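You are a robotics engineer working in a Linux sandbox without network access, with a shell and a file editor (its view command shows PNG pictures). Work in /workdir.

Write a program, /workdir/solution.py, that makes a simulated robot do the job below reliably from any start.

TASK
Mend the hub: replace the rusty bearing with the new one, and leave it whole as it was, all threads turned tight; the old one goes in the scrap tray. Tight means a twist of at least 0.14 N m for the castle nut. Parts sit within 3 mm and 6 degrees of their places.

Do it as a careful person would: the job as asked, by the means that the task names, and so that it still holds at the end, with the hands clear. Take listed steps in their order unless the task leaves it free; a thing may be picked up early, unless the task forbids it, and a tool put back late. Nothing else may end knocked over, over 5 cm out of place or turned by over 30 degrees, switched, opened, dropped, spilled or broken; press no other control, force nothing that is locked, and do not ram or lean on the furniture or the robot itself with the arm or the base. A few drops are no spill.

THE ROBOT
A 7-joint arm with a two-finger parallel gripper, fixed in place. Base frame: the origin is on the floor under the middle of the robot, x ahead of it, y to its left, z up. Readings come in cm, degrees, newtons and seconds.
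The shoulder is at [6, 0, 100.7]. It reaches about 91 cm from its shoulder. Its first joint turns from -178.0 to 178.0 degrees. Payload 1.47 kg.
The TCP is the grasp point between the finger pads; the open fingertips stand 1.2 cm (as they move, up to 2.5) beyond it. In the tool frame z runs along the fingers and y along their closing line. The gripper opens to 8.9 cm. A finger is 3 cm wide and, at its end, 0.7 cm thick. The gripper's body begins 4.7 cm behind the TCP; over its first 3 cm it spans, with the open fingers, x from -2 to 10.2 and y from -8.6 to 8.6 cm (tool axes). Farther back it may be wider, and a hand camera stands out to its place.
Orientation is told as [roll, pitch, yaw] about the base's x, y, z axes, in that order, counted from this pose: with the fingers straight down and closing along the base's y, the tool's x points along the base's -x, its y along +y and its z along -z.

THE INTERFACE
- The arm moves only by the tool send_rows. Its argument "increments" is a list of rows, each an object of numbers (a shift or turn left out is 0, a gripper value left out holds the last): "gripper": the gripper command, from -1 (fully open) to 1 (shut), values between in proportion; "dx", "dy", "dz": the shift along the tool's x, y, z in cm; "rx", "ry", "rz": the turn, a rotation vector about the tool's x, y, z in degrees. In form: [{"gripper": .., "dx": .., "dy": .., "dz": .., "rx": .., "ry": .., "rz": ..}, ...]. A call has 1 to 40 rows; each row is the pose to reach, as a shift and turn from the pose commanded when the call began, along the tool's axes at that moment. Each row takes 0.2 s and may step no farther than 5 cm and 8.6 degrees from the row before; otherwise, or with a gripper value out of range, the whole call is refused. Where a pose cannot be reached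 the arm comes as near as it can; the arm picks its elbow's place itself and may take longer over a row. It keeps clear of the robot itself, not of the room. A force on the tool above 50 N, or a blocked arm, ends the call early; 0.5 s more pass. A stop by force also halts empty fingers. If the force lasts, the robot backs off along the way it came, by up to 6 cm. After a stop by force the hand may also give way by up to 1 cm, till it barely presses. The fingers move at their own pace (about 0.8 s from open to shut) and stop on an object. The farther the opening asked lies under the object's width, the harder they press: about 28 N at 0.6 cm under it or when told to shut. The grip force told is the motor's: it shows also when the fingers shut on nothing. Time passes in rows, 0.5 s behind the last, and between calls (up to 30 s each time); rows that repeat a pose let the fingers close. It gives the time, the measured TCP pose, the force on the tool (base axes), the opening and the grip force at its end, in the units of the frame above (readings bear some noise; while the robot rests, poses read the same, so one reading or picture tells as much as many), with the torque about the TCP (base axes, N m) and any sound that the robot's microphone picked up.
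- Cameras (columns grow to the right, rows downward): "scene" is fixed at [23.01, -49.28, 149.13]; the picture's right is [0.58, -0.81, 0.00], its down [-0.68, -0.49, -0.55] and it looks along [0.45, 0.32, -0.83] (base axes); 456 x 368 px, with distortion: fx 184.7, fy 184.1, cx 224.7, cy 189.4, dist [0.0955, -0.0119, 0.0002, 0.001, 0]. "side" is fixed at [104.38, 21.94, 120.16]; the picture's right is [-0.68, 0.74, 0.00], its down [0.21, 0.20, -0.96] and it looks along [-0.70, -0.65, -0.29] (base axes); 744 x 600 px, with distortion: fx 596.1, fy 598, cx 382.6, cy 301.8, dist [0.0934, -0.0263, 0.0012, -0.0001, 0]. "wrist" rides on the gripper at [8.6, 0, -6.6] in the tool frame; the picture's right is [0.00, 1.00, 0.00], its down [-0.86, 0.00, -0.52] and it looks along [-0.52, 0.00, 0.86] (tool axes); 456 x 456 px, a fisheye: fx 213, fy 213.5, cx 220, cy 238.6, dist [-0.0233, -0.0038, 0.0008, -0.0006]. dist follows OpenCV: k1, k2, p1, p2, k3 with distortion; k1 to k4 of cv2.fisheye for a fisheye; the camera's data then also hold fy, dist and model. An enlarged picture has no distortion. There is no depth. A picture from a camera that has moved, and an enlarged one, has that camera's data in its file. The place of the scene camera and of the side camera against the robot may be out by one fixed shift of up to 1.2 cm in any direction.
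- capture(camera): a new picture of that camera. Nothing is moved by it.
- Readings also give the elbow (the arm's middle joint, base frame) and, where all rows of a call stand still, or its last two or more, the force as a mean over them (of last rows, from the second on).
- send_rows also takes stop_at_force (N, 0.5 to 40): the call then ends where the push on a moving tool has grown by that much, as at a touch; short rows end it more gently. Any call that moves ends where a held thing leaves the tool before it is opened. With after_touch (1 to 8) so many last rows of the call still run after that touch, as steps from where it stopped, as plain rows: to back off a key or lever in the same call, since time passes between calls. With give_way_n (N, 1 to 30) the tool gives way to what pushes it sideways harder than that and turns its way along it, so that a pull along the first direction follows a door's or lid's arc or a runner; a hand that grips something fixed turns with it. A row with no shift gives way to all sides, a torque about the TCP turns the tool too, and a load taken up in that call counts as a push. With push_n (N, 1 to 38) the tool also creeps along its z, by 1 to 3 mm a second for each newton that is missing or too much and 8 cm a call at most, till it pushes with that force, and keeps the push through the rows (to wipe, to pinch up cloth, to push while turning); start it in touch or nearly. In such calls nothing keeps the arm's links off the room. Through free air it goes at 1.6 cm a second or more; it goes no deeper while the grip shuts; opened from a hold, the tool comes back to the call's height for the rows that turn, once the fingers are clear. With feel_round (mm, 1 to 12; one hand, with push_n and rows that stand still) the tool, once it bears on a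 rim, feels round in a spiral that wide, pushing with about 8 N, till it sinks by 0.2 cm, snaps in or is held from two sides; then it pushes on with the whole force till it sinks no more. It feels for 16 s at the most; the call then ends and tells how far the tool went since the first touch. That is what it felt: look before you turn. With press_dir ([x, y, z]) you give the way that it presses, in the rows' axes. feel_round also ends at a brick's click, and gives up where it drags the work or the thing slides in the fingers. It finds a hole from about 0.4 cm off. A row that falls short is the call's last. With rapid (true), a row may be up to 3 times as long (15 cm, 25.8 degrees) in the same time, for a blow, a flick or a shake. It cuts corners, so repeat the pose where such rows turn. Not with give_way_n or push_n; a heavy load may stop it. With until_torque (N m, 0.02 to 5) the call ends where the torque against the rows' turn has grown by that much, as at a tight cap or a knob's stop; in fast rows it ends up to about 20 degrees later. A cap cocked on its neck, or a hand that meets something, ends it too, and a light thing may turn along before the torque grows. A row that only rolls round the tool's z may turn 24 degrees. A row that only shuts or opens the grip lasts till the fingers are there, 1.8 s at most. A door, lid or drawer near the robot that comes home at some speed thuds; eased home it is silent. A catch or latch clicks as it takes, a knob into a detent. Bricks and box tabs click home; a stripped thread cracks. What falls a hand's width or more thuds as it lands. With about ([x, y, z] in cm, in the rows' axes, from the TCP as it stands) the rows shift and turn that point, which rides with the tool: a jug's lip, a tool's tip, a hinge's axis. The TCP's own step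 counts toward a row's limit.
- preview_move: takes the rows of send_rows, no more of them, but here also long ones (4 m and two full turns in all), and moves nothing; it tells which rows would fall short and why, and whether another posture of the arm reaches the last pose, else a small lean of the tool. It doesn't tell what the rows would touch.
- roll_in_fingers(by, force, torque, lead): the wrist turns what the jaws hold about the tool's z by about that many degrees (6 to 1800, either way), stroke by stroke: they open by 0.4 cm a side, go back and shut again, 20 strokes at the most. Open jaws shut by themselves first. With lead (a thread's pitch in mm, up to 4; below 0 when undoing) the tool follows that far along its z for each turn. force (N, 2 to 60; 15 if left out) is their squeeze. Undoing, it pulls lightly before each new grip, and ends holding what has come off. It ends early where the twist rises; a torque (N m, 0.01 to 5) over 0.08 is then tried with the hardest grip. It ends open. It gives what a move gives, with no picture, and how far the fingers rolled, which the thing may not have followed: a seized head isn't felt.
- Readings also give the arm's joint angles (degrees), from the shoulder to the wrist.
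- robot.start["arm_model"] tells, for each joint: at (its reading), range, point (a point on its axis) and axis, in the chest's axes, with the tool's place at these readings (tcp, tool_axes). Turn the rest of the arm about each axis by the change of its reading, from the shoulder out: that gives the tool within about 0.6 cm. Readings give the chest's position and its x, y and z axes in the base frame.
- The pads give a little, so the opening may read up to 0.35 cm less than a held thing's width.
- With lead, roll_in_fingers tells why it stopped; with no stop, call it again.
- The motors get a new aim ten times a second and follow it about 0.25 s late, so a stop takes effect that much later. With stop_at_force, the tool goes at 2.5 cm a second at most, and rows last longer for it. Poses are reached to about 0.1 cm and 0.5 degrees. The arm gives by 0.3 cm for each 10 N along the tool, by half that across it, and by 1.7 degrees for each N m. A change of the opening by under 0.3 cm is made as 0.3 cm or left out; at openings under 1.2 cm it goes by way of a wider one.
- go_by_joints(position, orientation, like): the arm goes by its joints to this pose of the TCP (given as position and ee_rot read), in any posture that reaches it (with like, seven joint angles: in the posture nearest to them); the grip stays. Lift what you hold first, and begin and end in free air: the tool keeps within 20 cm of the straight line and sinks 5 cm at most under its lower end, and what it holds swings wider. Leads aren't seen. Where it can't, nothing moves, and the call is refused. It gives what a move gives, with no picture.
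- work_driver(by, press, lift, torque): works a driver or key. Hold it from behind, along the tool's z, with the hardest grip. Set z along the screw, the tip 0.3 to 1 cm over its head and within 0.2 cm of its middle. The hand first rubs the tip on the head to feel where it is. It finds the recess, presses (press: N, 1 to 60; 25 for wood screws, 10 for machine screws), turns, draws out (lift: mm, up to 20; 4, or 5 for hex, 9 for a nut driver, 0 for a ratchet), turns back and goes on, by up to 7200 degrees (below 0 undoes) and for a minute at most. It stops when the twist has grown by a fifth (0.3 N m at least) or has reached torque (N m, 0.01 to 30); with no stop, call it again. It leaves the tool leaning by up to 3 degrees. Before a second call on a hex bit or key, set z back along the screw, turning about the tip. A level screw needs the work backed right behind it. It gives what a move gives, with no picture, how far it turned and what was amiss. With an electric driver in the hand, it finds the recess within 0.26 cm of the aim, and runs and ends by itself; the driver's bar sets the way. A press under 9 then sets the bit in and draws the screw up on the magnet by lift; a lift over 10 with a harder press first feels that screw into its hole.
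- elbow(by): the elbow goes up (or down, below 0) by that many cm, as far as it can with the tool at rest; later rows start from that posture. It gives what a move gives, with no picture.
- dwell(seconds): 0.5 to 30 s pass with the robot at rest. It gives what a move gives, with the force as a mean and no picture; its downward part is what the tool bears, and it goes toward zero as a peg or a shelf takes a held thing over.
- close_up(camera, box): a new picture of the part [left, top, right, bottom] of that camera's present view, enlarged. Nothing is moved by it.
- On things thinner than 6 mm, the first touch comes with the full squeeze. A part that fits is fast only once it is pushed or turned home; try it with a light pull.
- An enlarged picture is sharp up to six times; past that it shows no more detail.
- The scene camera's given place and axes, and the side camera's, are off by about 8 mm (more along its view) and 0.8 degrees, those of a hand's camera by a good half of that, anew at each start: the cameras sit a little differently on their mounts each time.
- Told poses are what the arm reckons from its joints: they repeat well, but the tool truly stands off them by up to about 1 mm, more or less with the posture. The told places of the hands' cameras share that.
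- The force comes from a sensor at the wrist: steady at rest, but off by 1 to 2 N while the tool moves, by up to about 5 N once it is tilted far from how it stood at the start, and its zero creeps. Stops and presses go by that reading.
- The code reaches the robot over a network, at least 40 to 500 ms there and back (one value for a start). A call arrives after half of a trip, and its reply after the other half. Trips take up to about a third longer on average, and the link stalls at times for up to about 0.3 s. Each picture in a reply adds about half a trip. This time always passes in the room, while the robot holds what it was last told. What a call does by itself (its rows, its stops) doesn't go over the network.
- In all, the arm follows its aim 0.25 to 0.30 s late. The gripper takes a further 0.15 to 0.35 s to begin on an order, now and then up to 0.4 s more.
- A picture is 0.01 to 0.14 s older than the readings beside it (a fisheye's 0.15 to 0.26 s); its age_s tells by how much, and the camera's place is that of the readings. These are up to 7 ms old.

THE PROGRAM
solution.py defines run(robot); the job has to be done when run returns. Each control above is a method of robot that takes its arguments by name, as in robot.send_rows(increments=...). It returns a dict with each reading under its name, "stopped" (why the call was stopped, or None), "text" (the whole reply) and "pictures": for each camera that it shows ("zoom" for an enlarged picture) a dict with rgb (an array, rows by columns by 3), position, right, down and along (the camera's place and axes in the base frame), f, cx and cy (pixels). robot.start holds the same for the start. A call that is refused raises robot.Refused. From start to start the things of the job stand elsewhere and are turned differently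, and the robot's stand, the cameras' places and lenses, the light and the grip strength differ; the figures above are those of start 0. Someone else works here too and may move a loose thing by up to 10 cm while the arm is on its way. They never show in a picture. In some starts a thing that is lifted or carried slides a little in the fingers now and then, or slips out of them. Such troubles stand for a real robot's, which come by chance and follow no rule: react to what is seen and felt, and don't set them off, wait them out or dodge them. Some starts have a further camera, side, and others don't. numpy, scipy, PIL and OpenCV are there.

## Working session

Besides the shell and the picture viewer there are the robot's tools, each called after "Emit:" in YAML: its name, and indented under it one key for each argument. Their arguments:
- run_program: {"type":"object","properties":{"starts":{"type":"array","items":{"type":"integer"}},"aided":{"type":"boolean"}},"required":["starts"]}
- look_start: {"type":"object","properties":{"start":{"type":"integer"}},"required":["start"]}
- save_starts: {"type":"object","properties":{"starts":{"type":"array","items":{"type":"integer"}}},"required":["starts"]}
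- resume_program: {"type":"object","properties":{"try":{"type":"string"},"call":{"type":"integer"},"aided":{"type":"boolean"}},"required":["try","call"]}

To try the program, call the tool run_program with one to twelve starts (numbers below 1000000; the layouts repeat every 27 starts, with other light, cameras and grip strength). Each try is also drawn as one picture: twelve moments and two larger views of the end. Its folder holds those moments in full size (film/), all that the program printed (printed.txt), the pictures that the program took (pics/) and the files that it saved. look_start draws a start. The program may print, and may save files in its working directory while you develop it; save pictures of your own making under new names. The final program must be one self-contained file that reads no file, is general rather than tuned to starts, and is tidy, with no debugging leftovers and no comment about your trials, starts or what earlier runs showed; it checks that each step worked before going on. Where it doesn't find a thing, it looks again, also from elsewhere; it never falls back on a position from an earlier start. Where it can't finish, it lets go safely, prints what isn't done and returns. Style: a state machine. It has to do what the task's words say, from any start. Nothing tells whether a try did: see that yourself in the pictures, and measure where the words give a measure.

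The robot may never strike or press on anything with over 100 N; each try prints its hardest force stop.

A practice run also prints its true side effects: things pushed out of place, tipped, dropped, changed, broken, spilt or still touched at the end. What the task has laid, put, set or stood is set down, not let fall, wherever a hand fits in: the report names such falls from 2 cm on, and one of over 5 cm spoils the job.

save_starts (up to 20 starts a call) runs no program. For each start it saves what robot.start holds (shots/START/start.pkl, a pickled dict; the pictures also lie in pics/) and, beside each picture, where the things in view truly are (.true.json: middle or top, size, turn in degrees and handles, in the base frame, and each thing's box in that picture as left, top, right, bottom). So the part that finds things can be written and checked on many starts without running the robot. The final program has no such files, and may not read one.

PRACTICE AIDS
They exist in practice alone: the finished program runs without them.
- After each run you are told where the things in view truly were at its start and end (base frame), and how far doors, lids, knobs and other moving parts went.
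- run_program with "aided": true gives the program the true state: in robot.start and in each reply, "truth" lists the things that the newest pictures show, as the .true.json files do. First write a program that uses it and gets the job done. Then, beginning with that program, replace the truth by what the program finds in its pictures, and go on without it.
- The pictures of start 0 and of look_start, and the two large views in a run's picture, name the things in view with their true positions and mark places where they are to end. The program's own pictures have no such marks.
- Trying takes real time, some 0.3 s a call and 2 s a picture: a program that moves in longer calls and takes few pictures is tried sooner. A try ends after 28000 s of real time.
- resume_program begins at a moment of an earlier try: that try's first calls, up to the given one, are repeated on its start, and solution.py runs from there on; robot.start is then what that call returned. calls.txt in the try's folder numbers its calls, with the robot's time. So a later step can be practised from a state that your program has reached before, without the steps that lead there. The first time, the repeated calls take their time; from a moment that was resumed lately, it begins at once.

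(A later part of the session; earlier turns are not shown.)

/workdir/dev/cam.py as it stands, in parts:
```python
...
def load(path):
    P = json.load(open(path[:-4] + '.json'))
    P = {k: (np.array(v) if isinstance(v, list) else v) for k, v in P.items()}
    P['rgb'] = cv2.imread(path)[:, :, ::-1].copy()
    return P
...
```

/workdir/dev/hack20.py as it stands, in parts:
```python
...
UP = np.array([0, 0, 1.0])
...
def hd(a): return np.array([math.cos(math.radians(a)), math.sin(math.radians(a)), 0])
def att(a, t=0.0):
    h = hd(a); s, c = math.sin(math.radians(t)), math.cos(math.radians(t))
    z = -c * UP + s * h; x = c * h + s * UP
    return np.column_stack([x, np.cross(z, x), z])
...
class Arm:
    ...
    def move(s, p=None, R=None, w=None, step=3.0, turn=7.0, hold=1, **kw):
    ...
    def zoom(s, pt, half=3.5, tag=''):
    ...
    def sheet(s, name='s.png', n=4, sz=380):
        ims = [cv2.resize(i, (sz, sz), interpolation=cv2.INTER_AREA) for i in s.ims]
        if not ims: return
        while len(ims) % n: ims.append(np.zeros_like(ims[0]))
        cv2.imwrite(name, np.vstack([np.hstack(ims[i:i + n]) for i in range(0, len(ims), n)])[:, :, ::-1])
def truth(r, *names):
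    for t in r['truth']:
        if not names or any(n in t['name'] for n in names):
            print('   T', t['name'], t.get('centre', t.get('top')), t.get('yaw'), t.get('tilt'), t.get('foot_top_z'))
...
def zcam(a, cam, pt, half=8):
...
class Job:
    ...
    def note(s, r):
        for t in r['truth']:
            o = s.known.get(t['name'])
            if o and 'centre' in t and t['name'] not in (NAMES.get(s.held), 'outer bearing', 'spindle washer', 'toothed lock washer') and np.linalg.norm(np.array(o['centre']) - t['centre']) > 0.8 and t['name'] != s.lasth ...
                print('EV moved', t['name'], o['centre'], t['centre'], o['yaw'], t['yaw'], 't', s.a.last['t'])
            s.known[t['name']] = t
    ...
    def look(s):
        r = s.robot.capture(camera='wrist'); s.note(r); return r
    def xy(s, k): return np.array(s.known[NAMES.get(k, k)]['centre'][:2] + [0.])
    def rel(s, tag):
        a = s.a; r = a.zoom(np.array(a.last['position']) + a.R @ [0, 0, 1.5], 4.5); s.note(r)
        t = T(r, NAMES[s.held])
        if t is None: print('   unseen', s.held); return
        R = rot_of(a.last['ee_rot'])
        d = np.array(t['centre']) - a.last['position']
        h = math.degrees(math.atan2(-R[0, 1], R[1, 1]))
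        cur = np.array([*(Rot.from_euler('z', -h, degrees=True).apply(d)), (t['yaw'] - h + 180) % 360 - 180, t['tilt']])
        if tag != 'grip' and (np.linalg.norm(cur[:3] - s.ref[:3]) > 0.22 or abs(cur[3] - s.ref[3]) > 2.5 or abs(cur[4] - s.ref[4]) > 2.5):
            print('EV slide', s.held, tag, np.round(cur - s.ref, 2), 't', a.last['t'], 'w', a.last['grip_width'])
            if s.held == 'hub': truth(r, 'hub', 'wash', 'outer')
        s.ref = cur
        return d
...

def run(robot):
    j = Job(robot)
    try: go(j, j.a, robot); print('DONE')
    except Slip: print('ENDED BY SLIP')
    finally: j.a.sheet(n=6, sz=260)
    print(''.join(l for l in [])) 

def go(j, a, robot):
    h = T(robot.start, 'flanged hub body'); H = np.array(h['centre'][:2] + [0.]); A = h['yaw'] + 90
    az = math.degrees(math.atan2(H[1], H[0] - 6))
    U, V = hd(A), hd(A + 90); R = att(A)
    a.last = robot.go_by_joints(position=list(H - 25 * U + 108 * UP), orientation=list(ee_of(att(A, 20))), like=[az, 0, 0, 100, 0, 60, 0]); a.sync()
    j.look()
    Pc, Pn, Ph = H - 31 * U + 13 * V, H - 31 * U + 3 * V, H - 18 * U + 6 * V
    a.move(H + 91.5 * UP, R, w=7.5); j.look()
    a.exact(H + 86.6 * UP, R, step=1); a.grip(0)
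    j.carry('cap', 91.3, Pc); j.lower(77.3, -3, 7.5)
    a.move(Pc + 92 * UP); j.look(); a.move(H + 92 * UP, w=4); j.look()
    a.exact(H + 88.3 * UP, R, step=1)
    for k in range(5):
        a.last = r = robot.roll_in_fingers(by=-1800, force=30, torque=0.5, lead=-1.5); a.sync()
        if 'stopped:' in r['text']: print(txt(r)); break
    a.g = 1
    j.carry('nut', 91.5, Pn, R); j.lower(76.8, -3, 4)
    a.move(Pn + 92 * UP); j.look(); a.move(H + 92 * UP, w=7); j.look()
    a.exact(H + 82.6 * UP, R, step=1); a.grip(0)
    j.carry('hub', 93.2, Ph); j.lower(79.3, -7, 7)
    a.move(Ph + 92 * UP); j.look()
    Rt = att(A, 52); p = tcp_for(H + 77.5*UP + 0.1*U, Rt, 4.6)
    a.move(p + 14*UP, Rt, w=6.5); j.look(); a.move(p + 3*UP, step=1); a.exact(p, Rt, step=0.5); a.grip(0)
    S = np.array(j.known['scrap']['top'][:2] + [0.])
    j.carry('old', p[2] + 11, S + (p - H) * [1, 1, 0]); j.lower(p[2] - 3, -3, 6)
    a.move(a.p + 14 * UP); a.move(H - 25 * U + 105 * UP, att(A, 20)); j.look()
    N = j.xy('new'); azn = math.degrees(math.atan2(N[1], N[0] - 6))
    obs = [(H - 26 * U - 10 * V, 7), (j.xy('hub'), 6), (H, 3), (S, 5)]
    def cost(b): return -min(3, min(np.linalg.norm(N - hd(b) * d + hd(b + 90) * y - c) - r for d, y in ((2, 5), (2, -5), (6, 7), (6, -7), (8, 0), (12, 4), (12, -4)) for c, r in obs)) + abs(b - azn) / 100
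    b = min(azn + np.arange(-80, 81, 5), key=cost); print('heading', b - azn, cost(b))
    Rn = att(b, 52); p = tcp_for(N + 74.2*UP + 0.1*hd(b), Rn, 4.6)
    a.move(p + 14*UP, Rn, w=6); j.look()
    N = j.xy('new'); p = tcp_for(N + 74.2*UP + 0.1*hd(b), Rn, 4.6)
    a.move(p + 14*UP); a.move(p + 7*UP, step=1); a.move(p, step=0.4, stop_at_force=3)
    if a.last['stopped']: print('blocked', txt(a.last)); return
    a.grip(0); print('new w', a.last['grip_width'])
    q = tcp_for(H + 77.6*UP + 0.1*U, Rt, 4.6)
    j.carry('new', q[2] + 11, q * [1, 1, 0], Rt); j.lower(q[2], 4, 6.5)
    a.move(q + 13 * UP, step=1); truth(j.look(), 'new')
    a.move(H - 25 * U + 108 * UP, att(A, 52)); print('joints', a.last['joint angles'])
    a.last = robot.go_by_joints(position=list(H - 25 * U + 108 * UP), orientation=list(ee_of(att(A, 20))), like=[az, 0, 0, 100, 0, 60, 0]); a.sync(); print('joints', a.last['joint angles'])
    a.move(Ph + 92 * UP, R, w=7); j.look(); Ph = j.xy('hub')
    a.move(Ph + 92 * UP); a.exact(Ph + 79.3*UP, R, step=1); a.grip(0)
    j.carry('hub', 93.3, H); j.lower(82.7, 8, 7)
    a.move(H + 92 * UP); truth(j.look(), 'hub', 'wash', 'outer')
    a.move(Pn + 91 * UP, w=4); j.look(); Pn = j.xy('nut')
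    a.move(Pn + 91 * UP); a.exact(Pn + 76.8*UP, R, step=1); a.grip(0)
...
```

Emit:
run_program:
  starts: [7,8,9,10,11,12,13,14,15,16,17,18]
  aided: true

```text
start 7: the program ran to its end; ended at 571 s after 143 calls; force stops 0; side effects: none; picture: runs/020_start7/film.png
truly, at the start (base frame, cm): new bearing middle [37.9, -49.6, 74.8], turned 101.0 degrees; flanged hub body middle [65.8, -30.4, 80.6], turned -135.0 degrees; dust cap middle [65.8, -30.4, 85.5], turned -135.0 degrees; scrap top [55.1, -49.4, 74.4], turned -135.0 degrees; finned cylinder middle [40.3, -19.1, 77.3], turned -45.0 degrees
truly, at the end (base frame, cm): new bearing middle [65.8, -30.4, 78.2], turned 119.0 degrees; flanged hub body middle [65.9, -30.4, 80.6], turned -134.0 degrees; dust cap middle [65.9, -30.4, 85.5], turned -135.0 degrees; rusty bearing middle [55.2, -49.4, 75.2], turned -136.0 degrees; scrap top [55.1, -49.4, 74.4], turned -135.0 degrees; scrap tray middle [55.1, -49.4, 75.5], turned -135.0 degrees; leaflet middle [79.8, -54.5, 87.3], turned -138.0 degrees; finned cylinder middle [40.3, -19.1, 77.3], turned -45.0 degrees; copper head gasket middle [67.2, 2.2, 74.1], turned -125.0 degrees

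start 8: the program ran to its end; ended at 590 s after 144 calls; force stops 0; side effects: none; picture: runs/020_start8/film.png
truly, at the start (base frame, cm): new bearing middle [48.8, 1.0, 74.8], turned 144.0 degrees; flanged hub body middle [63.0, 20.0, 80.6], turned -90.0 degrees; dust cap middle [63.0, 20.0, 85.5], turned -90.0 degrees; scrap top [64.8, -10.7, 74.4], turned -63.0 degrees; copper head gasket middle [41.0, 44.0, 74.1], turned -80.0 degrees; finned cylinder middle [37.0, 10.0, 77.3], turned 0.0 degrees
truly, at the end (base frame, cm): new bearing middle [63.0, 20.0, 78.2], turned 88.0 degrees; flanged hub body middle [63.0, 20.1, 80.6], turned -90.0 degrees; toothed lock washer middle [67.5, 19.0, 79.7], turned -19.0 degrees; dust cap middle [63.0, 20.1, 85.5], turned -90.0 degrees; rusty bearing middle [64.9, -10.7, 75.2], turned -89.0 degrees; scrap top [64.8, -10.7, 74.4], turned -63.0 degrees; leaflet middle [87.2, 7.8, 87.3], turned -90.0 degrees; finned cylinder middle [37.0, 10.0, 77.3], turned 0.0 degrees; scrap tray middle [64.8, -10.7, 75.5], turned -63.0 degrees; copper head gasket middle [41.0, 44.0, 74.1], turned -80.0 degrees

start 9: the program ran to its end; ended at 230 s after 33 calls; force stops 0; side effects: none; picture: runs/020_start9/film.png
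truly, at the start (base frame, cm): new bearing middle [48.9, -0.2, 74.8], turned 79.0 degrees; flanged hub body middle [63.0, 10.0, 80.6], turned -90.0 degrees; dust cap middle [63.0, 10.0, 85.5], turned -90.0 degrees; scrap top [59.7, -11.9, 74.4], turned 163.0 degrees; finned cylinder middle [37.0, 0.0, 77.3], turned 0.0 degrees; scrap tray middle [59.7, -11.9, 75.5], turned 163.0 degrees
truly, at the end (base frame, cm): new bearing middle [48.9, -0.2, 74.8], turned 79.0 degrees; flanged hub body middle [62.9, 10.0, 80.6], turned -90.0 degrees; outer bearing middle [63.0, 10.0, 84.0], turned -90.0 degrees; spindle washer middle [63.0, 10.0, 85.0], turned -90.0 degrees; toothed lock washer middle [63.0, 10.0, 85.3], turned -90.0 degrees; castle nut middle [56.0, 10.6, 75.2], turned -58.0 degrees; dust cap middle [32.0, 23.0, 76.2], turned -90.0 degrees; scrap top [59.7, -11.9, 74.4], turned 163.0 degrees; finned cylinder middle [37.0, 0.0, 77.3], turned 0.0 degrees; copper head gasket middle [41.0, 34.0, 74.1], turned -80.0 degrees; scrap tray middle [59.7, -11.9, 75.5], turned 163.0 degrees

start 10: the program ran to its end; ended at 567 s after 141 calls; force stops 0; side effects: none; picture: runs/020_start10/film.png
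truly, at the start (base frame, cm): new bearing middle [43.8, -31.6, 74.8], turned -38.0 degrees; flanged hub body middle [65.8, -30.4, 80.6], turned -135.0 degrees; dust cap middle [65.8, -30.4, 85.5], turned -135.0 degrees; scrap top [55.3, -42.9, 74.4], turned -148.0 degrees; finned cylinder middle [40.3, -19.1, 77.3], turned -45.0 degrees
truly, at the end (base frame, cm): new bearing middle [65.8, -30.4, 78.2], turned -123.0 degrees; flanged hub body middle [65.9, -30.4, 80.6], turned -135.0 degrees; dust cap middle [65.9, -30.4, 85.5], turned -135.0 degrees; rusty bearing middle [55.4, -43.0, 75.2], turned -135.0 degrees; scrap top [55.3, -42.9, 74.4], turned -148.0 degrees; scrap tray middle [55.3, -42.9, 75.5], turned -148.0 degrees; leaflet middle [76.1, -56.4, 87.3], turned -138.0 degrees; finned cylinder middle [40.3, -19.1, 77.3], turned -45.0 degrees; copper head gasket middle [67.2, 2.2, 74.1], turned -125.0 degrees

start 11: the program ran to its end; ended at 587 s after 142 calls; force stops 0; side effects: none; picture: runs/020_start11/film.png
truly, at the start (base frame, cm): new bearing middle [12.4, -65.1, 74.8], turned -44.0 degrees; flanged hub body middle [25.0, -63.0, 80.6], turned -180.0 degrees; dust cap middle [25.0, -63.0, 85.5], turned -180.0 degrees; scrap top [-0.4, -55.1, 74.4], turned -15.0 degrees; scrap tray middle [-0.4, -55.1, 75.5], turned -15.0 degrees
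truly, at the end (base frame, cm): new bearing middle [25.1, -63.0, 78.2], turned -34.0 degrees; flanged hub body middle [25.0, -63.1, 80.6], turned -180.0 degrees; dust cap middle [25.0, -63.1, 85.5], turned -180.0 degrees; rusty bearing middle [-0.4, -54.9, 75.2], turned -177.0 degrees; scrap top [-0.4, -55.1, 74.4], turned -15.0 degrees; leaflet middle [12.3, -82.3, 87.3], turned 179.0 degrees; finned cylinder middle [15.0, -37.0, 77.3], turned -90.0 degrees; scrap tray middle [-0.4, -55.1, 75.5], turned -15.0 degrees; copper head gasket middle [49.1, -41.0, 74.1], turned -170.0 degrees

start 12: the program ran to its end; ended at 226 s after 32 calls; force stops 0; side effects: none; picture: runs/020_start12/film.png
truly, at the start (base frame, cm): new bearing middle [53.7, 5.4, 74.8], turned 170.0 degrees; flanged hub body middle [63.0, 20.0, 80.6], turned -90.0 degrees; dust cap middle [63.0, 20.0, 85.5], turned -90.0 degrees; scrap top [68.5, 4.4, 74.4], turned 59.0 degrees; finned cylinder middle [37.0, 10.0, 77.3], turned 0.0 degrees
truly, at the end (base frame, cm): new bearing middle [53.7, 5.4, 74.8], turned 170.0 degrees; flanged hub body middle [62.9, 20.1, 80.6], turned -90.0 degrees; outer bearing middle [63.0, 20.0, 84.0], turned -90.0 degrees; spindle washer middle [63.0, 20.0, 85.0], turned -90.0 degrees; toothed lock washer middle [63.0, 20.0, 85.3], turned -90.0 degrees; castle nut middle [37.5, 23.1, 74.8], turned 91.0 degrees; dust cap middle [32.0, 33.1, 76.2], turned -90.0 degrees; scrap top [68.5, 4.4, 74.4], turned 59.0 degrees; finned cylinder middle [37.0, 10.0, 77.3], turned 0.0 degrees; copper head gasket middle [41.0, 44.0, 74.1], turned -80.0 degrees; scrap tray middle [68.5, 4.4, 75.5], turned 59.0 degrees

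start 13: the program ran to its end; ended at 229 s after 32 calls; force stops 0; side effects: none; picture: runs/020_start13/film.png
truly, at the start (base frame, cm): new bearing middle [39.8, -40.1, 74.8], turned 76.0 degrees; flanged hub body middle [58.7, -37.5, 80.6], turned -135.0 degrees; dust cap middle [58.7, -37.5, 85.5], turned -135.0 degrees; scrap top [48.5, -49.2, 74.4], turned 116.0 degrees; finned cylinder middle [33.2, -26.2, 77.3], turned -45.0 degrees
truly, at the end (base frame, cm): new bearing middle [39.8, -40.1, 74.8], turned 76.0 degrees; flanged hub body middle [58.6, -37.4, 80.6], turned -135.0 degrees; outer bearing middle [58.7, -37.5, 84.0], turned -135.0 degrees; spindle washer middle [58.7, -37.5, 85.0], turned -135.0 degrees; toothed lock washer middle [58.7, -37.5, 85.3], turned -135.0 degrees; castle nut middle [58.7, -37.5, 87.2], turned -120.0 degrees; dust cap middle [45.9, -6.4, 76.2], turned -135.0 degrees; scrap top [48.5, -49.2, 74.4], turned 116.0 degrees; scrap tray middle [48.5, -49.2, 75.5], turned 116.0 degrees; leaflet middle [79.9, -51.2, 87.3], turned -145.0 degrees; finned cylinder middle [33.2, -26.2, 77.3], turned -45.0 degrees; copper head gasket middle [60.1, -4.9, 74.1], turned -125.0 degrees

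start 14: the program ran to its end; ended at 232 s after 33 calls; force stops 0; side effects: none; picture: runs/020_start14/film.png
truly, at the start (base frame, cm): new bearing middle [56.6, -21.2, 74.8], turned 90.0 degrees; flanged hub body middle [69.3, -26.9, 80.6], turned -135.0 degrees; dust cap middle [69.3, -26.9, 85.5], turned -135.0 degrees; scrap top [47.7, -42.9, 74.4], turned -140.0 degrees; finned cylinder middle [43.8, -15.6, 77.3], turned -45.0 degrees; scrap tray middle [47.7, -42.9, 75.5], turned -140.0 degrees
truly, at the end (base frame, cm): new bearing middle [56.6, -21.2, 74.8], turned 90.0 degrees; flanged hub body middle [69.2, -26.8, 80.6], turned -135.0 degrees; outer bearing middle [69.2, -26.9, 84.0], turned -135.0 degrees; spindle washer middle [69.2, -26.9, 85.0], turned -135.0 degrees; toothed lock washer middle [69.2, -26.9, 85.3], turned -135.0 degrees; castle nut middle [61.9, -17.8, 74.8], turned 45.0 degrees; dust cap middle [56.5, 4.2, 76.2], turned -135.0 degrees; scrap top [47.7, -42.9, 74.4], turned -140.0 degrees; finned cylinder middle [43.8, -15.6, 77.3], turned -45.0 degrees; copper head gasket middle [70.7, 5.7, 74.1], turned -125.0 degrees; scrap tray middle [47.7, -42.9, 75.5], turned -140.0 degrees; leaflet middle [86.4, -48.9, 87.3], turned -144.0 degrees

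start 15: the program ran to its end; ended at 581 s after 143 calls; force stops 0; side effects: none; picture: runs/020_start15/film.png
truly, at the start (base frame, cm): new bearing middle [59.4, 11.4, 74.8], turned -65.0 degrees; flanged hub body middle [68.0, 25.0, 80.6], turned -90.0 degrees; dust cap middle [68.0, 25.0, 85.5], turned -90.0 degrees; scrap top [67.2, -3.3, 74.4], turned -42.0 degrees; finned cylinder middle [42.0, 15.0, 77.3], turned 0.0 degrees
truly, at the end (base frame, cm): new bearing middle [68.0, 25.0, 78.2], turned -124.0 degrees; flanged hub body middle [68.1, 25.0, 80.6], turned -90.0 degrees; dust cap middle [68.1, 25.0, 85.5], turned -90.0 degrees; rusty bearing middle [67.1, -3.3, 75.2], turned -89.0 degrees; scrap top [67.2, -3.3, 74.4], turned -42.0 degrees; leaflet middle [90.6, 13.5, 87.3], turned -92.0 degrees; finned cylinder middle [42.0, 15.0, 77.3], turned 0.0 degrees; scrap tray middle [67.2, -3.3, 75.5], turned -42.0 degrees; copper head gasket middle [46.0, 49.0, 74.1], turned -80.0 degrees

start 16: the program ran to its end; ended at 600 s after 142 calls; force stops 0; side effects: none; picture: runs/020_start16/film.png
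truly, at the start (base frame, cm): new bearing middle [50.1, -47.4, 74.8], turned 62.0 degrees; flanged hub body middle [62.2, -41.0, 80.6], turned -135.0 degrees; dust cap middle [62.2, -41.0, 85.5], turned -135.0 degrees; scrap top [31.0, -52.5, 74.4], turned 135.0 degrees
truly, at the end (base frame, cm): new bearing middle [62.2, -41.0, 78.2], turned 64.0 degrees; flanged hub body middle [62.3, -41.0, 80.6], turned -135.0 degrees; dust cap middle [62.3, -41.0, 85.5], turned -135.0 degrees; rusty bearing middle [30.9, -52.5, 75.2], turned -135.0 degrees; scrap top [31.0, -52.5, 74.4], turned 135.0 degrees; leaflet middle [88.5, -51.3, 87.3], turned -143.0 degrees; finned cylinder middle [36.8, -29.7, 77.3], turned -45.0 degrees; copper head gasket middle [63.7, -8.4, 74.1], turned -125.0 degrees; scrap tray middle [31.0, -52.5, 75.5], turned 135.0 degrees

start 17: the program ran to its end; ended at 599 s after 142 calls; force stops 0; side effects: none; picture: runs/020_start17/film.png
truly, at the start (base frame, cm): new bearing middle [45.9, -41.7, 74.8], turned 106.0 degrees; flanged hub body middle [65.8, -30.4, 80.6], turned -135.0 degrees; dust cap middle [65.8, -30.4, 85.5], turned -135.0 degrees; scrap top [58.8, -47.3, 74.4], turned -127.0 degrees
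truly, at the end (base frame, cm): new bearing middle [65.8, -30.4, 78.2], turned 111.0 degrees; flanged hub body middle [65.9, -30.5, 80.6], turned -135.0 degrees; dust cap middle [65.9, -30.5, 85.5], turned -135.0 degrees; rusty bearing middle [58.8, -47.2, 75.2], turned -135.0 degrees; scrap top [58.8, -47.3, 74.4], turned -127.0 degrees; scrap tray middle [58.8, -47.3, 75.5], turned -127.0 degrees; finned cylinder middle [40.3, -19.1, 77.3], turned -45.0 degrees; leaflet middle [82.9, -55.2, 87.3], turned -141.0 degrees; copper head gasket middle [67.2, 2.2, 74.1], turned -125.0 degrees

start 18: the program ran to its end; ended at 571 s after 142 calls; force stops 0; side effects: none; picture: runs/020_start18/film.png
truly, at the start (base frame, cm): new bearing middle [48.1, -7.6, 74.8], turned -155.0 degrees; flanged hub body middle [63.0, 25.0, 80.6], turned -90.0 degrees; dust cap middle [63.0, 25.0, 85.5], turned -90.0 degrees; scrap top [64.3, 1.1, 74.4], turned -131.0 degrees; finned cylinder middle [37.0, 15.0, 77.3], turned 0.0 degrees
truly, at the end (base frame, cm): new bearing middle [63.0, 25.0, 78.2], turned -144.0 degrees; flanged hub body middle [63.1, 25.0, 80.6], turned -90.0 degrees; dust cap middle [63.1, 25.0, 85.5], turned -90.0 degrees; rusty bearing middle [64.2, 1.1, 75.2], turned -89.0 degrees; scrap top [64.3, 1.1, 74.4], turned -131.0 degrees; scrap tray middle [64.3, 1.1, 75.5], turned -131.0 degrees; finned cylinder middle [37.0, 15.0, 77.3], turned 0.0 degrees; leaflet middle [91.7, 11.4, 87.3], turned -111.0 degrees; copper head gasket middle [41.0, 49.0, 74.1], turned -80.0 degrees
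```

```bash
cd /workdir; for i in 7 8 9 10 11 12 13 14 15 16 17 18; do echo "== $i"; grep -A2 -E "^EV|blocked" runs/020_start$i/log.txt | grep -vE "^--|^heading|^joints|^new w" | cut -c1-260; done; grep -h joints runs/020_start*/log.txt | awk 'NR%2==1'
```

```text
== 7
EV slide new over [ 0.04  0.01 -0.7   6.84  1.  ] t 313.1 w 4.2
   T new bearing [65.7, -30.3, 78.2] 119.0 0 [77.4, 79.0]
EV slide hub down [ 0.01 -0.02 -0.39  1.    0.  ] t 351.6 w 5.48
   T flanged hub body [65.9, -30.4, 80.7] -134.0 0 [77.4, 84.0]
   T outer bearing [65.8, -30.4, 84.1] -133.0 0 [83.2, 84.9]
EV slide nut over [-0.06  0.06 -0.31  0.    0.  ] t 373.2 w 2.4
t: 535.1 | p [65.79,-30.39,89.06] | r [1.4,0.4,-167.6] | F [0.0,-0.9,-0.5] | mF [0.11,-0.9,-0.48] | T [0.14,-0.01,0.0] | w 3.64 | ff 0.1 | fingers rolled: 208.0 | strokes: 4 | stopped: the twist at the wrist rose to the torque asked for
   T castle nut [65.8, -30.4, 86.3] -135.0 0 [85.5, 87.1]
== 8
== 9
EV slide cap over [ 0.06  0.1  -0.93  0.    0.  ] t 19.2 w 5.49
t: 215.4 | p [63.02,9.96,89.6] | r [0.3,-0.6,20.1] | F [0.2,0.0,-0.1] | T [0.0,0.04,-0.03] | w 2.42 | ff 28.1 | fingers rolled: -540.0 | strokes: 4 | stopped: it has come off its thread and is still held
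EV SLIP nut over lifted 1.9 t: 223.0 | p [44.36,11.9,91.48] | r [-0.4,0.3,179.8] | F [0.3,-0.5,0.0] | T [0.08,0.06,-0.02] | w 0.0 | ff 20.4 | heard: thud | stopped in row 10: the held thing left the tool; the commanded pose is now the measured one
   T castle nut [56.0, 10.6, 75.2] -58.0 90 [74.0, 76.4]
ENDED BY SLIP
== 10
== 11
EV slide old lift [ 0.16  0.06 -0.16  2.    1.  ] t 271.3 w 4.39
EV slide nut down [ 0.05  0.07 -0.25  0.    0.  ] t 387.8 w 2.39
t: 547.5 | p [25.01,-62.95,88.49] | r [-0.6,0.0,88.2] | F [0.2,0.6,0.3] | mF [0.25,0.57,0.3] | T [-0.1,0.05,0.0] | w 3.64 | ff 0.0 | fingers rolled: 183.0 | strokes: 4 | stopped: the twist at the wrist rose to the torque asked for
   T castle nut [25.0, -63.0, 86.3] 0.0 0 [85.5, 87.1]
== 12
EV SLIP nut over lifted 1.7 t: 219.3 | p [33.57,22.84,91.39] | r [0.1,0.1,-179.9] | F [-0.2,-0.1,0.3] | T [0.02,-0.03,0.0] | w 0.0 | ff 21.2 | heard: thud | stopped in row 16: the held thing left the tool; the commanded pose is now the measured one
   T castle nut [37.5, 23.1, 74.8] 91.0 0 [74.0, 75.6]
ENDED BY SLIP
== 13
EV slide nut lift [ 6.00e-02  1.00e-02 -2.27e+00  1.40e+01  0.00e+00] t 219.5 w 1.8
EV SLIP nut over lifted 1.8 t: 220.9 | p [58.6,-37.41,91.48] | r [0.4,-0.2,-45.6] | F [0.8,-0.1,-0.5] | T [0.02,0.12,0.0] | w 0.0 | ff 20.7 | stopped in row 1: the held thing left the tool; the commanded pose is now the measured one
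   T castle nut [58.7, -37.5, 87.2] -120.0 0 [86.4, 88.0]
ENDED BY SLIP
== 14
EV SLIP nut over lifted 1.9 t: 224.0 | p [59.62,-15.01,91.55] | r [-0.1,-0.5,135.2] | F [0.0,0.0,0.3] | T [0.0,0.01,0.01] | w 0.0 | ff 21.1 | heard: thud | stopped in row 8: the held thing left the tool; the commanded pose is now the measured one
   T castle nut [61.9, -17.8, 74.8] 45.0 0 [74.0, 75.6]
ENDED BY SLIP
== 15
== 16
== 17
== 18
joints [122.1, 48.9, -133.9, 151.2, 15.6, 20.4, 23.8]
joints [37.6, 57.0, -130.6, 127.8, -123.3, -45.8, 158.4]
joints [144.2, -22.0, -69.8, 122.8, 102.2, -72.5, -74.2]
joints [-39.4, -35.4, 7.8, 152.8, -29.3, 13.2, 39.7]
joints [-31.5, -36.4, 19.2, 148.9, -36.7, 25.3, 61.4]
joints [8.3, -49.9, 37.5, 151.9, -12.0, 31.2, 53.1]
joints [-31.2, -37.1, 18.6, 149.5, -35.6, 25.0, 60.4]
joints [-59.1, 71.8, 142.8, 150.5, -87.4, 104.3, 93.8]
```

```bash
cd /workdir; cut -c1-250 runs/020_start8/log.txt; ls runs/020_start8/pics | head -60 | tr '\n' ' '
```

```text
t: 213.6 | p [62.93,19.9,89.75] | r [0.8,-0.6,19.4] | F [-0.2,-0.3,-0.4] | T [0.02,-0.02,0.0] | w 2.4 | ff 27.5 | fingers rolled: -540.0 | strokes: 4 | stopped: it has come off its thread and is still held
heading 55.0 -2.45
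new w 4.48
   T new bearing [63.1, 20.0, 78.2] 88.0 0 [77.4, 79.0]
joints [-59.1, 71.8, 142.8, 150.5, -87.4, 104.3, 93.8]
joints [20.5, -34.3, 14.0, 134.2, -3.3, 62.4, 34.5]
   T flanged hub body [63.1, 20.1, 80.6] -90.0 0 [77.4, 83.9]
   T outer bearing [63.0, 20.0, 84.0] -90.0 0 [83.2, 84.9]
   T spindle washer [63.0, 20.0, 85.0] -90.0 0 [84.9, 85.2]
   T toothed lock washer [67.5, 19.1, 79.7] -19.0 0 [79.6, 79.8]
t: 550.0 | p [63.02,19.99,88.33] | r [0.6,0.0,177.3] | F [0.6,-1.0,0.4] | mF [0.41,-0.94,0.3] | T [0.14,0.07,0.01] | w 3.64 | ff 0.0 | fingers rolled: 182.0 | strokes: 4 | stopped: the twist at the wrist rose to the torque asked for
   T castle nut [63.0, 20.0, 86.3] 89.0 0 [85.5, 87.1]
t: 586.2 | p [63.21,20.07,86.28] | r [-0.4,0.9,179.9] | F [-3.7,-1.1,19.7] | T [0.1,0.07,0.02] | w 5.48 | ff 27.7 | heard: snap
   T dust cap [63.0, 20.1, 85.5] -90.0 0 [83.3, 87.7]
DONE

000_scene.json 000_scene.png 000_side.json 000_side.png 000_wrist.json 000_wrist.png 002_wrist.json 002_wrist.png 005_wrist.json 005_wrist.png 010_zoom.json 010_zoom.png 012_zoom.json 012_zoom.png 015_zoom.json 015_zoom.png 019_zoom.json 019_zoom.png 022_wrist.json 022_wrist.png 025_wrist.json 025_wrist.png 033_zoom.json 033_zoom.png 035_zoom.json 035_zoom.png 038_zoom.json 038_zoom.png 042_zoom.json 042_zoom.png 045_wrist.json 045_wrist.png 047_wrist.json 047_wrist.png 051_zoom.json 051_zoom.png 053_zoom.json 053_zoom.png 055_zoom.json 055_zoom.png 059_zoom.json 059_zoom.png 062_wrist.json 062_wrist.png 064_wrist.json 064_wrist.png 070_zoom.json 070_zoom.png 072_zoom.json 072_zoom.png 074_zoom.json 074_zoom.png 078_zoom.json 078_zoom.png 082_wrist.json 082_wrist.png 084_wrist.json 084_wrist.png 090_zoom.json 090_zoom.png 
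```

View /workdir/runs/020_start8/s.png

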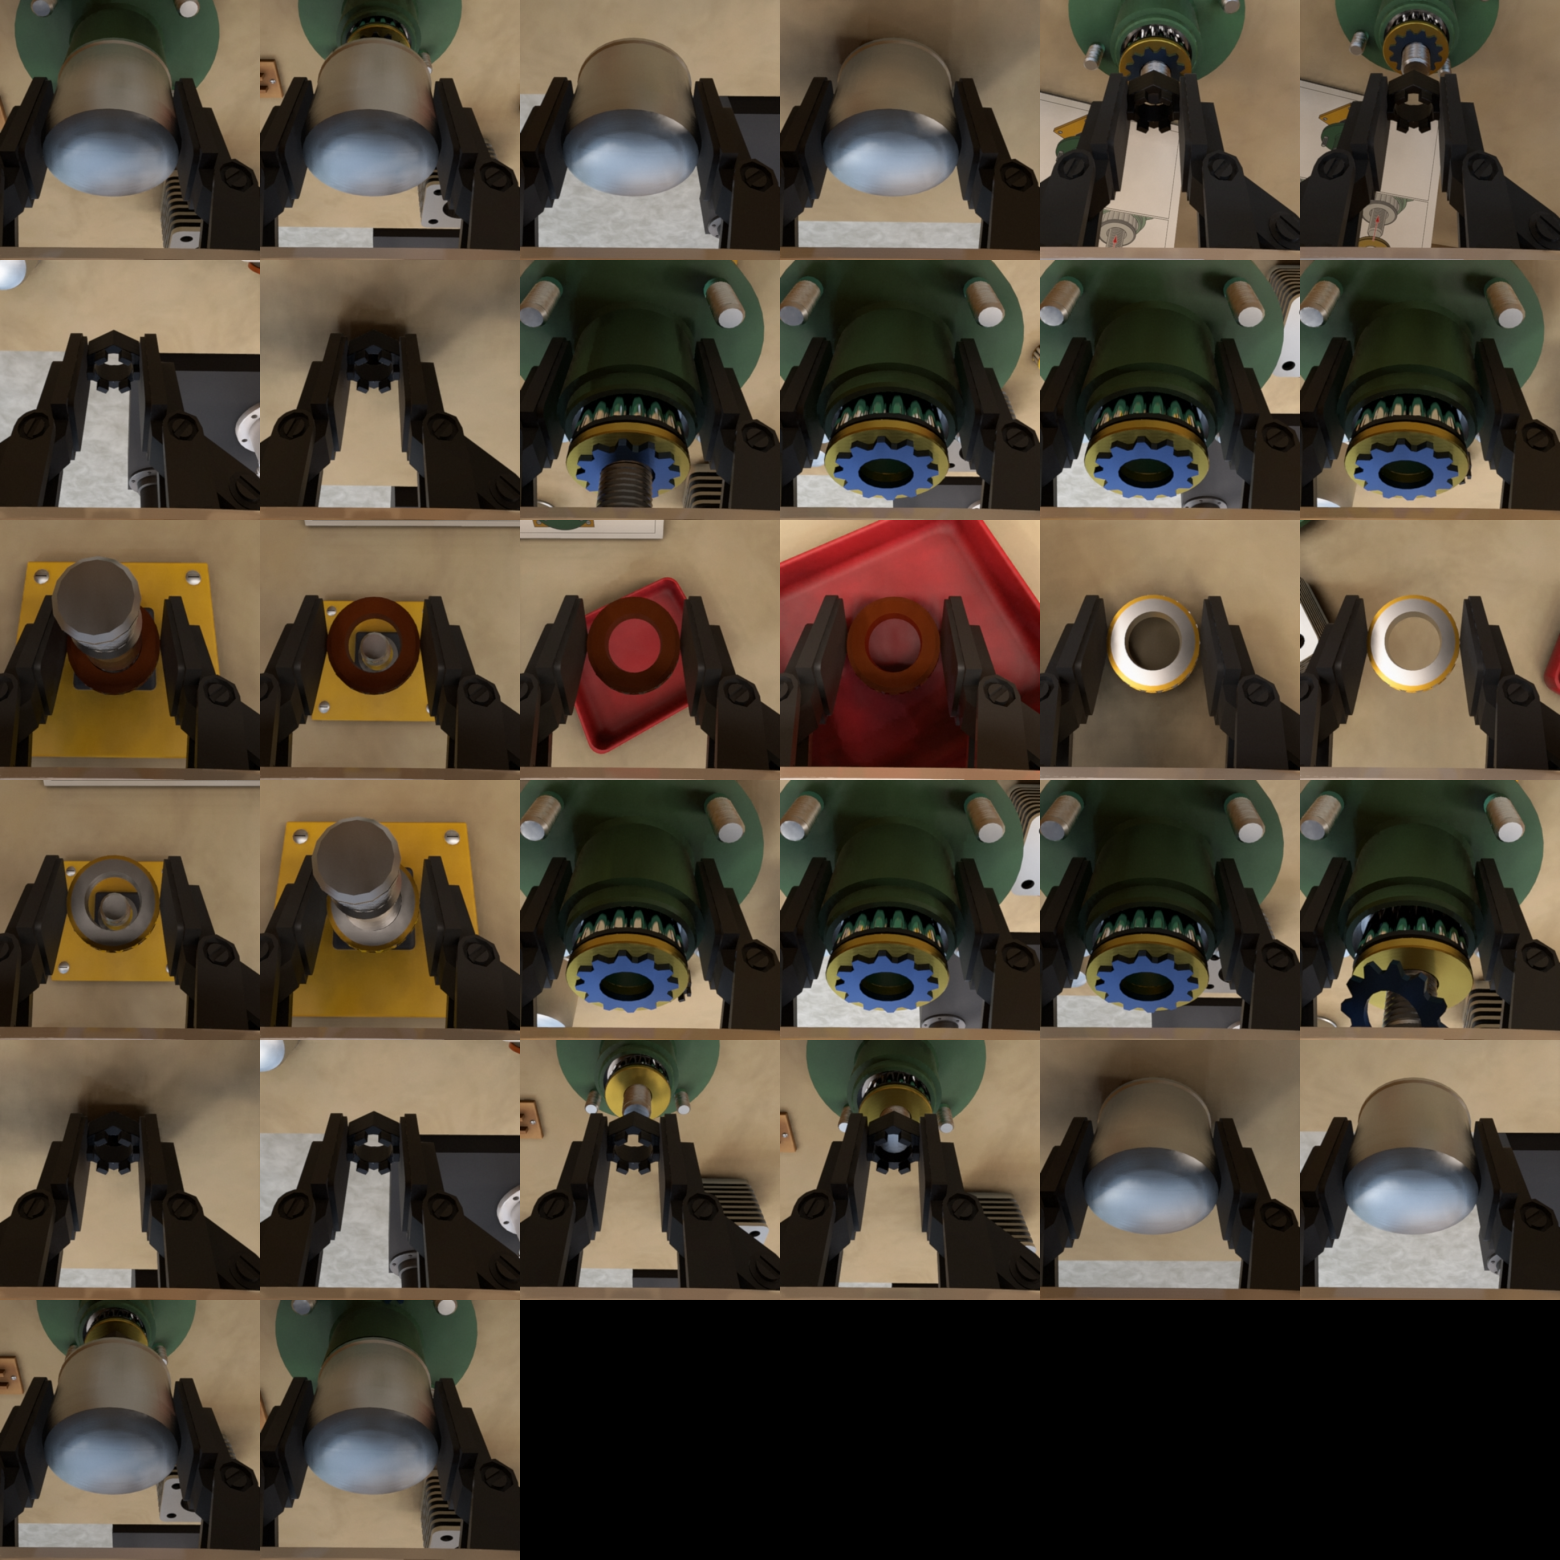

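```bash
cd /workdir; python3 - <<'E'
s=open('dev/hack20.py').read()
s=s.replace("def run(robot):","""DATA = []
def snap(a, tag, pt, half):
    r = a.zoom(pt, half)
    DATA.append(dict(tag=tag, pic=r['pictures']['zoom'], truth=r['truth'], p=a.last['position'], ee=a.last['ee_rot'], w=a.last['grip_width'], j=a.last['joint angles']))
def full(a, tag):
    r = a.robot.capture(camera='wrist')
    DATA.append(dict(tag=tag, pic=r['pictures']['wrist'], truth=r['truth'], p=a.last['position'], ee=a.last['ee_rot'], w=a.last['grip_width'], j=a.last['joint angles']))
def side(a, tag, pt, half):
    r = zcam(a, 'side', pt, half)
    DATA.append(dict(tag=tag, pic=r['pictures']['zoom'], truth=r['truth'], p=a.last['position'], ee=a.last['ee_rot'], w=a.last['grip_width'], j=a.last['joint angles']))
CAM = np.array([8.6, 0, -6.6])
def views(a, tag, pt, A, half, z=99):
    R = att(A); pt = np.array(pt, float)
    a.move([a.p[0], a.p[1], max(a.p[2], 92)])
    eye = pt * [1, 1, 0] + z * UP
    a.move(eye - R @ CAM, R, w=8.9, hold=2); snap(a, tag + '_top', pt, half)
    a.move(eye - R @ CAM + 8.6 * hd(A), R, hold=2); snap(a, tag + '_obl', pt, half)
    side(a, tag + '_side', pt, half * 1.2)
def run(robot):""")
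s=s.replace("finally: j.a.sheet(n=6, sz=260)","finally: pickle.dump(DATA, open('data.pkl', 'wb'))")
s=s.replace("""    a.move(H + 91.5 * UP, R, w=7.5); j.look()""","""    for k, (dh, t, back, lat, z) in enumerate([(0, 20, 25, 0, 108), (0, 50, 22, 0, 100), (70, 15, 8, -12, 102), (0, 0, 8.6, 0, 98), (-70, 15, 8, 12, 102), (0, 30, 10, 0, 96)]):
        a.move(H - back * U + lat * V + z * UP, att(A + dh, t), hold=2); snap(a, 'cal%d' % k, H + 81 * UP, 9); full(a, 'wide%d' % k)
    a.move(H - 20 * U + 100 * UP, R, w=6.5)
    cam = robot.start['pictures']['side']['position']; b = math.degrees(math.atan2(cam[1] - a.p[1], cam[0] - a.p[0]))
    for k, dh in enumerate((0, 90)):
        a.move(R=att(A + (b + dh - A + 90) % 180 - 90), hold=2); side(a, 'hand%d' % k, a.p + 9 * UP, 16)
    a.move(R=R)
    views(a, 'newb', j.xy('new') + 74.8 * UP, A, 4)
    a.move(H + 91.5 * UP, R, w=7.5); j.look()""")
s=s.replace("a.move(Pc + 92 * UP); j.look(); a.move(H + 92 * UP, w=4)","views(a, 'cap', Pc + 76 * UP, A, 4); views(a, 'nuton', H + 85 * UP, A, 4); a.move(H + 92 * UP, w=4)")
s=s.replace("a.move(Pn + 92 * UP); j.look(); a.move(H + 92 * UP, w=7)","views(a, 'nut', Pn + 74.8 * UP, A, 3); views(a, 'washers', H + 85 * UP, A, 4); a.move(H + 92 * UP, w=7)")
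s=s.replace("a.move(Ph + 92 * UP); j.look()\n","views(a, 'hub', Ph + 78 * UP, A, 8); views(a, 'old', H + 80 * UP, A, 8); a.move(H - 10 * U + 95 * UP); j.look()\n")
s=s.replace("a.move(q + 13 * UP, step=1); truth(j.look(), 'new')","a.move(q + 13 * UP, step=1); truth(j.look(), 'new'); snap(a, 'newon', H + 79 * UP, 5); side(a, 'newon_side', H + 81 * UP, 7)")
s=s.replace("a = s.a; r = a.zoom(np.array(a.last['position']) + a.R @ [0, 0, 1.5], 4.5); s.note(r)","a = s.a; snap(a, 'hand_%s_%s' % (s.held, tag), np.array(a.last['position']) + a.R @ [0, 0, 1.0], 5); r = DATA[-1]; s.note(r)")
open('solution.py','w').write(s); open('dev/collect.py','w').write(s)
E
```

```text
(no output)
```

Emit:
run_program:
  starts: [2,18,10]
  aided: true

```text
start 2: the program ran to its end; ended at 65 s after 49 calls; force stops 0; side effects: none; picture: runs/021_start2/film.png
truly, at the start (base frame, cm): new bearing middle [56.4, -12.6, 74.8], turned 94.0 degrees; flanged hub body middle [63.0, 5.0, 80.6], turned -90.0 degrees; dust cap middle [63.0, 5.0, 85.5], turned -90.0 degrees; scrap top [68.1, -23.1, 74.4], turned -99.0 degrees; finned cylinder middle [37.0, -5.0, 77.3], turned 0.0 degrees; copper head gasket middle [41.0, 29.0, 74.1], turned -80.0 degrees
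truly, at the end (base frame, cm): new bearing middle [56.4, -12.6, 74.8], turned 94.0 degrees; flanged hub body middle [62.9, 4.9, 80.6], turned -90.0 degrees; outer bearing middle [63.0, 5.0, 84.0], turned -90.0 degrees; spindle washer middle [63.0, 5.0, 85.0], turned -90.0 degrees; castle nut middle [63.0, 5.0, 86.3], turned -90.0 degrees; dust cap middle [32.0, 17.9, 76.2], turned -90.0 degrees; scrap top [68.1, -23.1, 74.4], turned -99.0 degrees; copper head gasket middle [41.0, 29.0, 74.1], turned -80.0 degrees; finned cylinder middle [37.0, -5.0, 77.3], turned 0.0 degrees

start 18: the program ran to its end; ended at 629 s after 208 calls; force stops 0; side effects: none; picture: runs/021_start18/film.png
truly, at the start (base frame, cm): new bearing middle [48.1, -7.6, 74.8], turned -155.0 degrees; flanged hub body middle [63.0, 25.0, 80.6], turned -90.0 degrees; dust cap middle [63.0, 25.0, 85.5], turned -90.0 degrees; scrap top [64.3, 1.1, 74.4], turned -131.0 degrees; finned cylinder middle [37.0, 15.0, 77.3], turned 0.0 degrees
truly, at the end (base frame, cm): new bearing middle [63.0, 25.0, 78.2], turned -144.0 degrees; flanged hub body middle [63.0, 25.1, 80.6], turned -90.0 degrees; dust cap middle [63.0, 25.1, 85.5], turned -90.0 degrees; rusty bearing middle [64.3, 1.1, 75.2], turned -90.0 degrees; scrap top [64.3, 1.1, 74.4], turned -131.0 degrees; scrap tray middle [64.3, 1.1, 75.5], turned -131.0 degrees; finned cylinder middle [37.0, 15.0, 77.3], turned 0.0 degrees; leaflet middle [91.7, 11.4, 87.3], turned -111.0 degrees; copper head gasket middle [41.0, 49.0, 74.1], turned -80.0 degrees

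start 10: the program ran to its end; ended at 638 s after 206 calls; force stops 0; side effects: none; picture: runs/021_start10/film.png
truly, at the start (base frame, cm): new bearing middle [43.8, -31.6, 74.8], turned -38.0 degrees; flanged hub body middle [65.8, -30.4, 80.6], turned -135.0 degrees; dust cap middle [65.8, -30.4, 85.5], turned -135.0 degrees; scrap top [55.3, -42.9, 74.4], turned -148.0 degrees; finned cylinder middle [40.3, -19.1, 77.3], turned -45.0 degrees
truly, at the end (base frame, cm): new bearing middle [65.8, -30.4, 78.2], turned -124.0 degrees; flanged hub body middle [65.9, -30.4, 80.6], turned -138.0 degrees; dust cap middle [65.9, -30.4, 85.5], turned -147.0 degrees; rusty bearing middle [55.2, -42.8, 75.2], turned -131.0 degrees; scrap top [55.3, -42.9, 74.4], turned -148.0 degrees; scrap tray middle [55.3, -42.9, 75.5], turned -148.0 degrees; leaflet middle [76.1, -56.4, 87.3], turned -138.0 degrees; finned cylinder middle [40.3, -19.1, 77.3], turned -45.0 degrees; copper head gasket middle [67.2, 2.2, 74.1], turned -125.0 degrees
```

```bash
cd /workdir; grep -h EV runs/021_start*/log.txt | cut -c1-330; cat > dev/sheet.py <<'E'
import sys, pickle, cv2, numpy as np, re
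def sheet(ims, out, n, sz):
    o=[]
    for tag, im in ims:
        s=sz/max(im.shape[:2]); im=cv2.resize(im,None,fx=s,fy=s,interpolation=cv2.INTER_AREA if s<1 else cv2.INTER_LINEAR)
        c=np.zeros((sz,sz,3),np.uint8); c[:im.shape[0],:im.shape[1]]=im[:sz,:sz]
        cv2.putText(c,tag,(4,14),0,0.45,(0,255,255),1); o.append(c)
    while len(o)%n: o.append(np.zeros_like(o[0]))
    cv2.imwrite(out,np.vstack([np.hstack(o[i:i+n]) for i in range(0,len(o),n)])[:,:,::-1])
if __name__=='__main__':
    D=pickle.load(open(sys.argv[1],'rb'))
    sheet([(d['tag'],d['pic']['rgb']) for d in D if re.search(sys.argv[2],d['tag'])],'pics/s.png',int(sys.argv[3]),int(sys.argv[4]))
E
python3 dev/sheet.py runs/021_start18/data.pkl '_top|_obl|_side|newon' 6 300
```

```text
EV slide old lift [ 0.15 -0.04 -0.69  3.42  1.  ] t 335.4 w 4.32
EV slide nut over [-0.03  0.01 -0.29  0.    1.  ] t 436.3 w 2.4
EV slide cap over [-0.06  0.01 -0.02 -6.    0.  ] t 624.5 w 5.44
EV REACH [23.4 18.  92.4] t: 64.8 | p [27.13,18.04,92.23] | r [0.0,-0.2,-179.9] | F [0.4,0.4,0.4] | T [-0.08,0.05,0.0] | w 8.88 | ff 0.1 | out of reach,approached as far as the arm can: row 2 (row 2: the arm would meet the robot's body; short by 0.8 cm and 0.0 degrees)  [174.6, 48.6, -138.9, 154.8, 32.0, 69.2, 12.0]
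```

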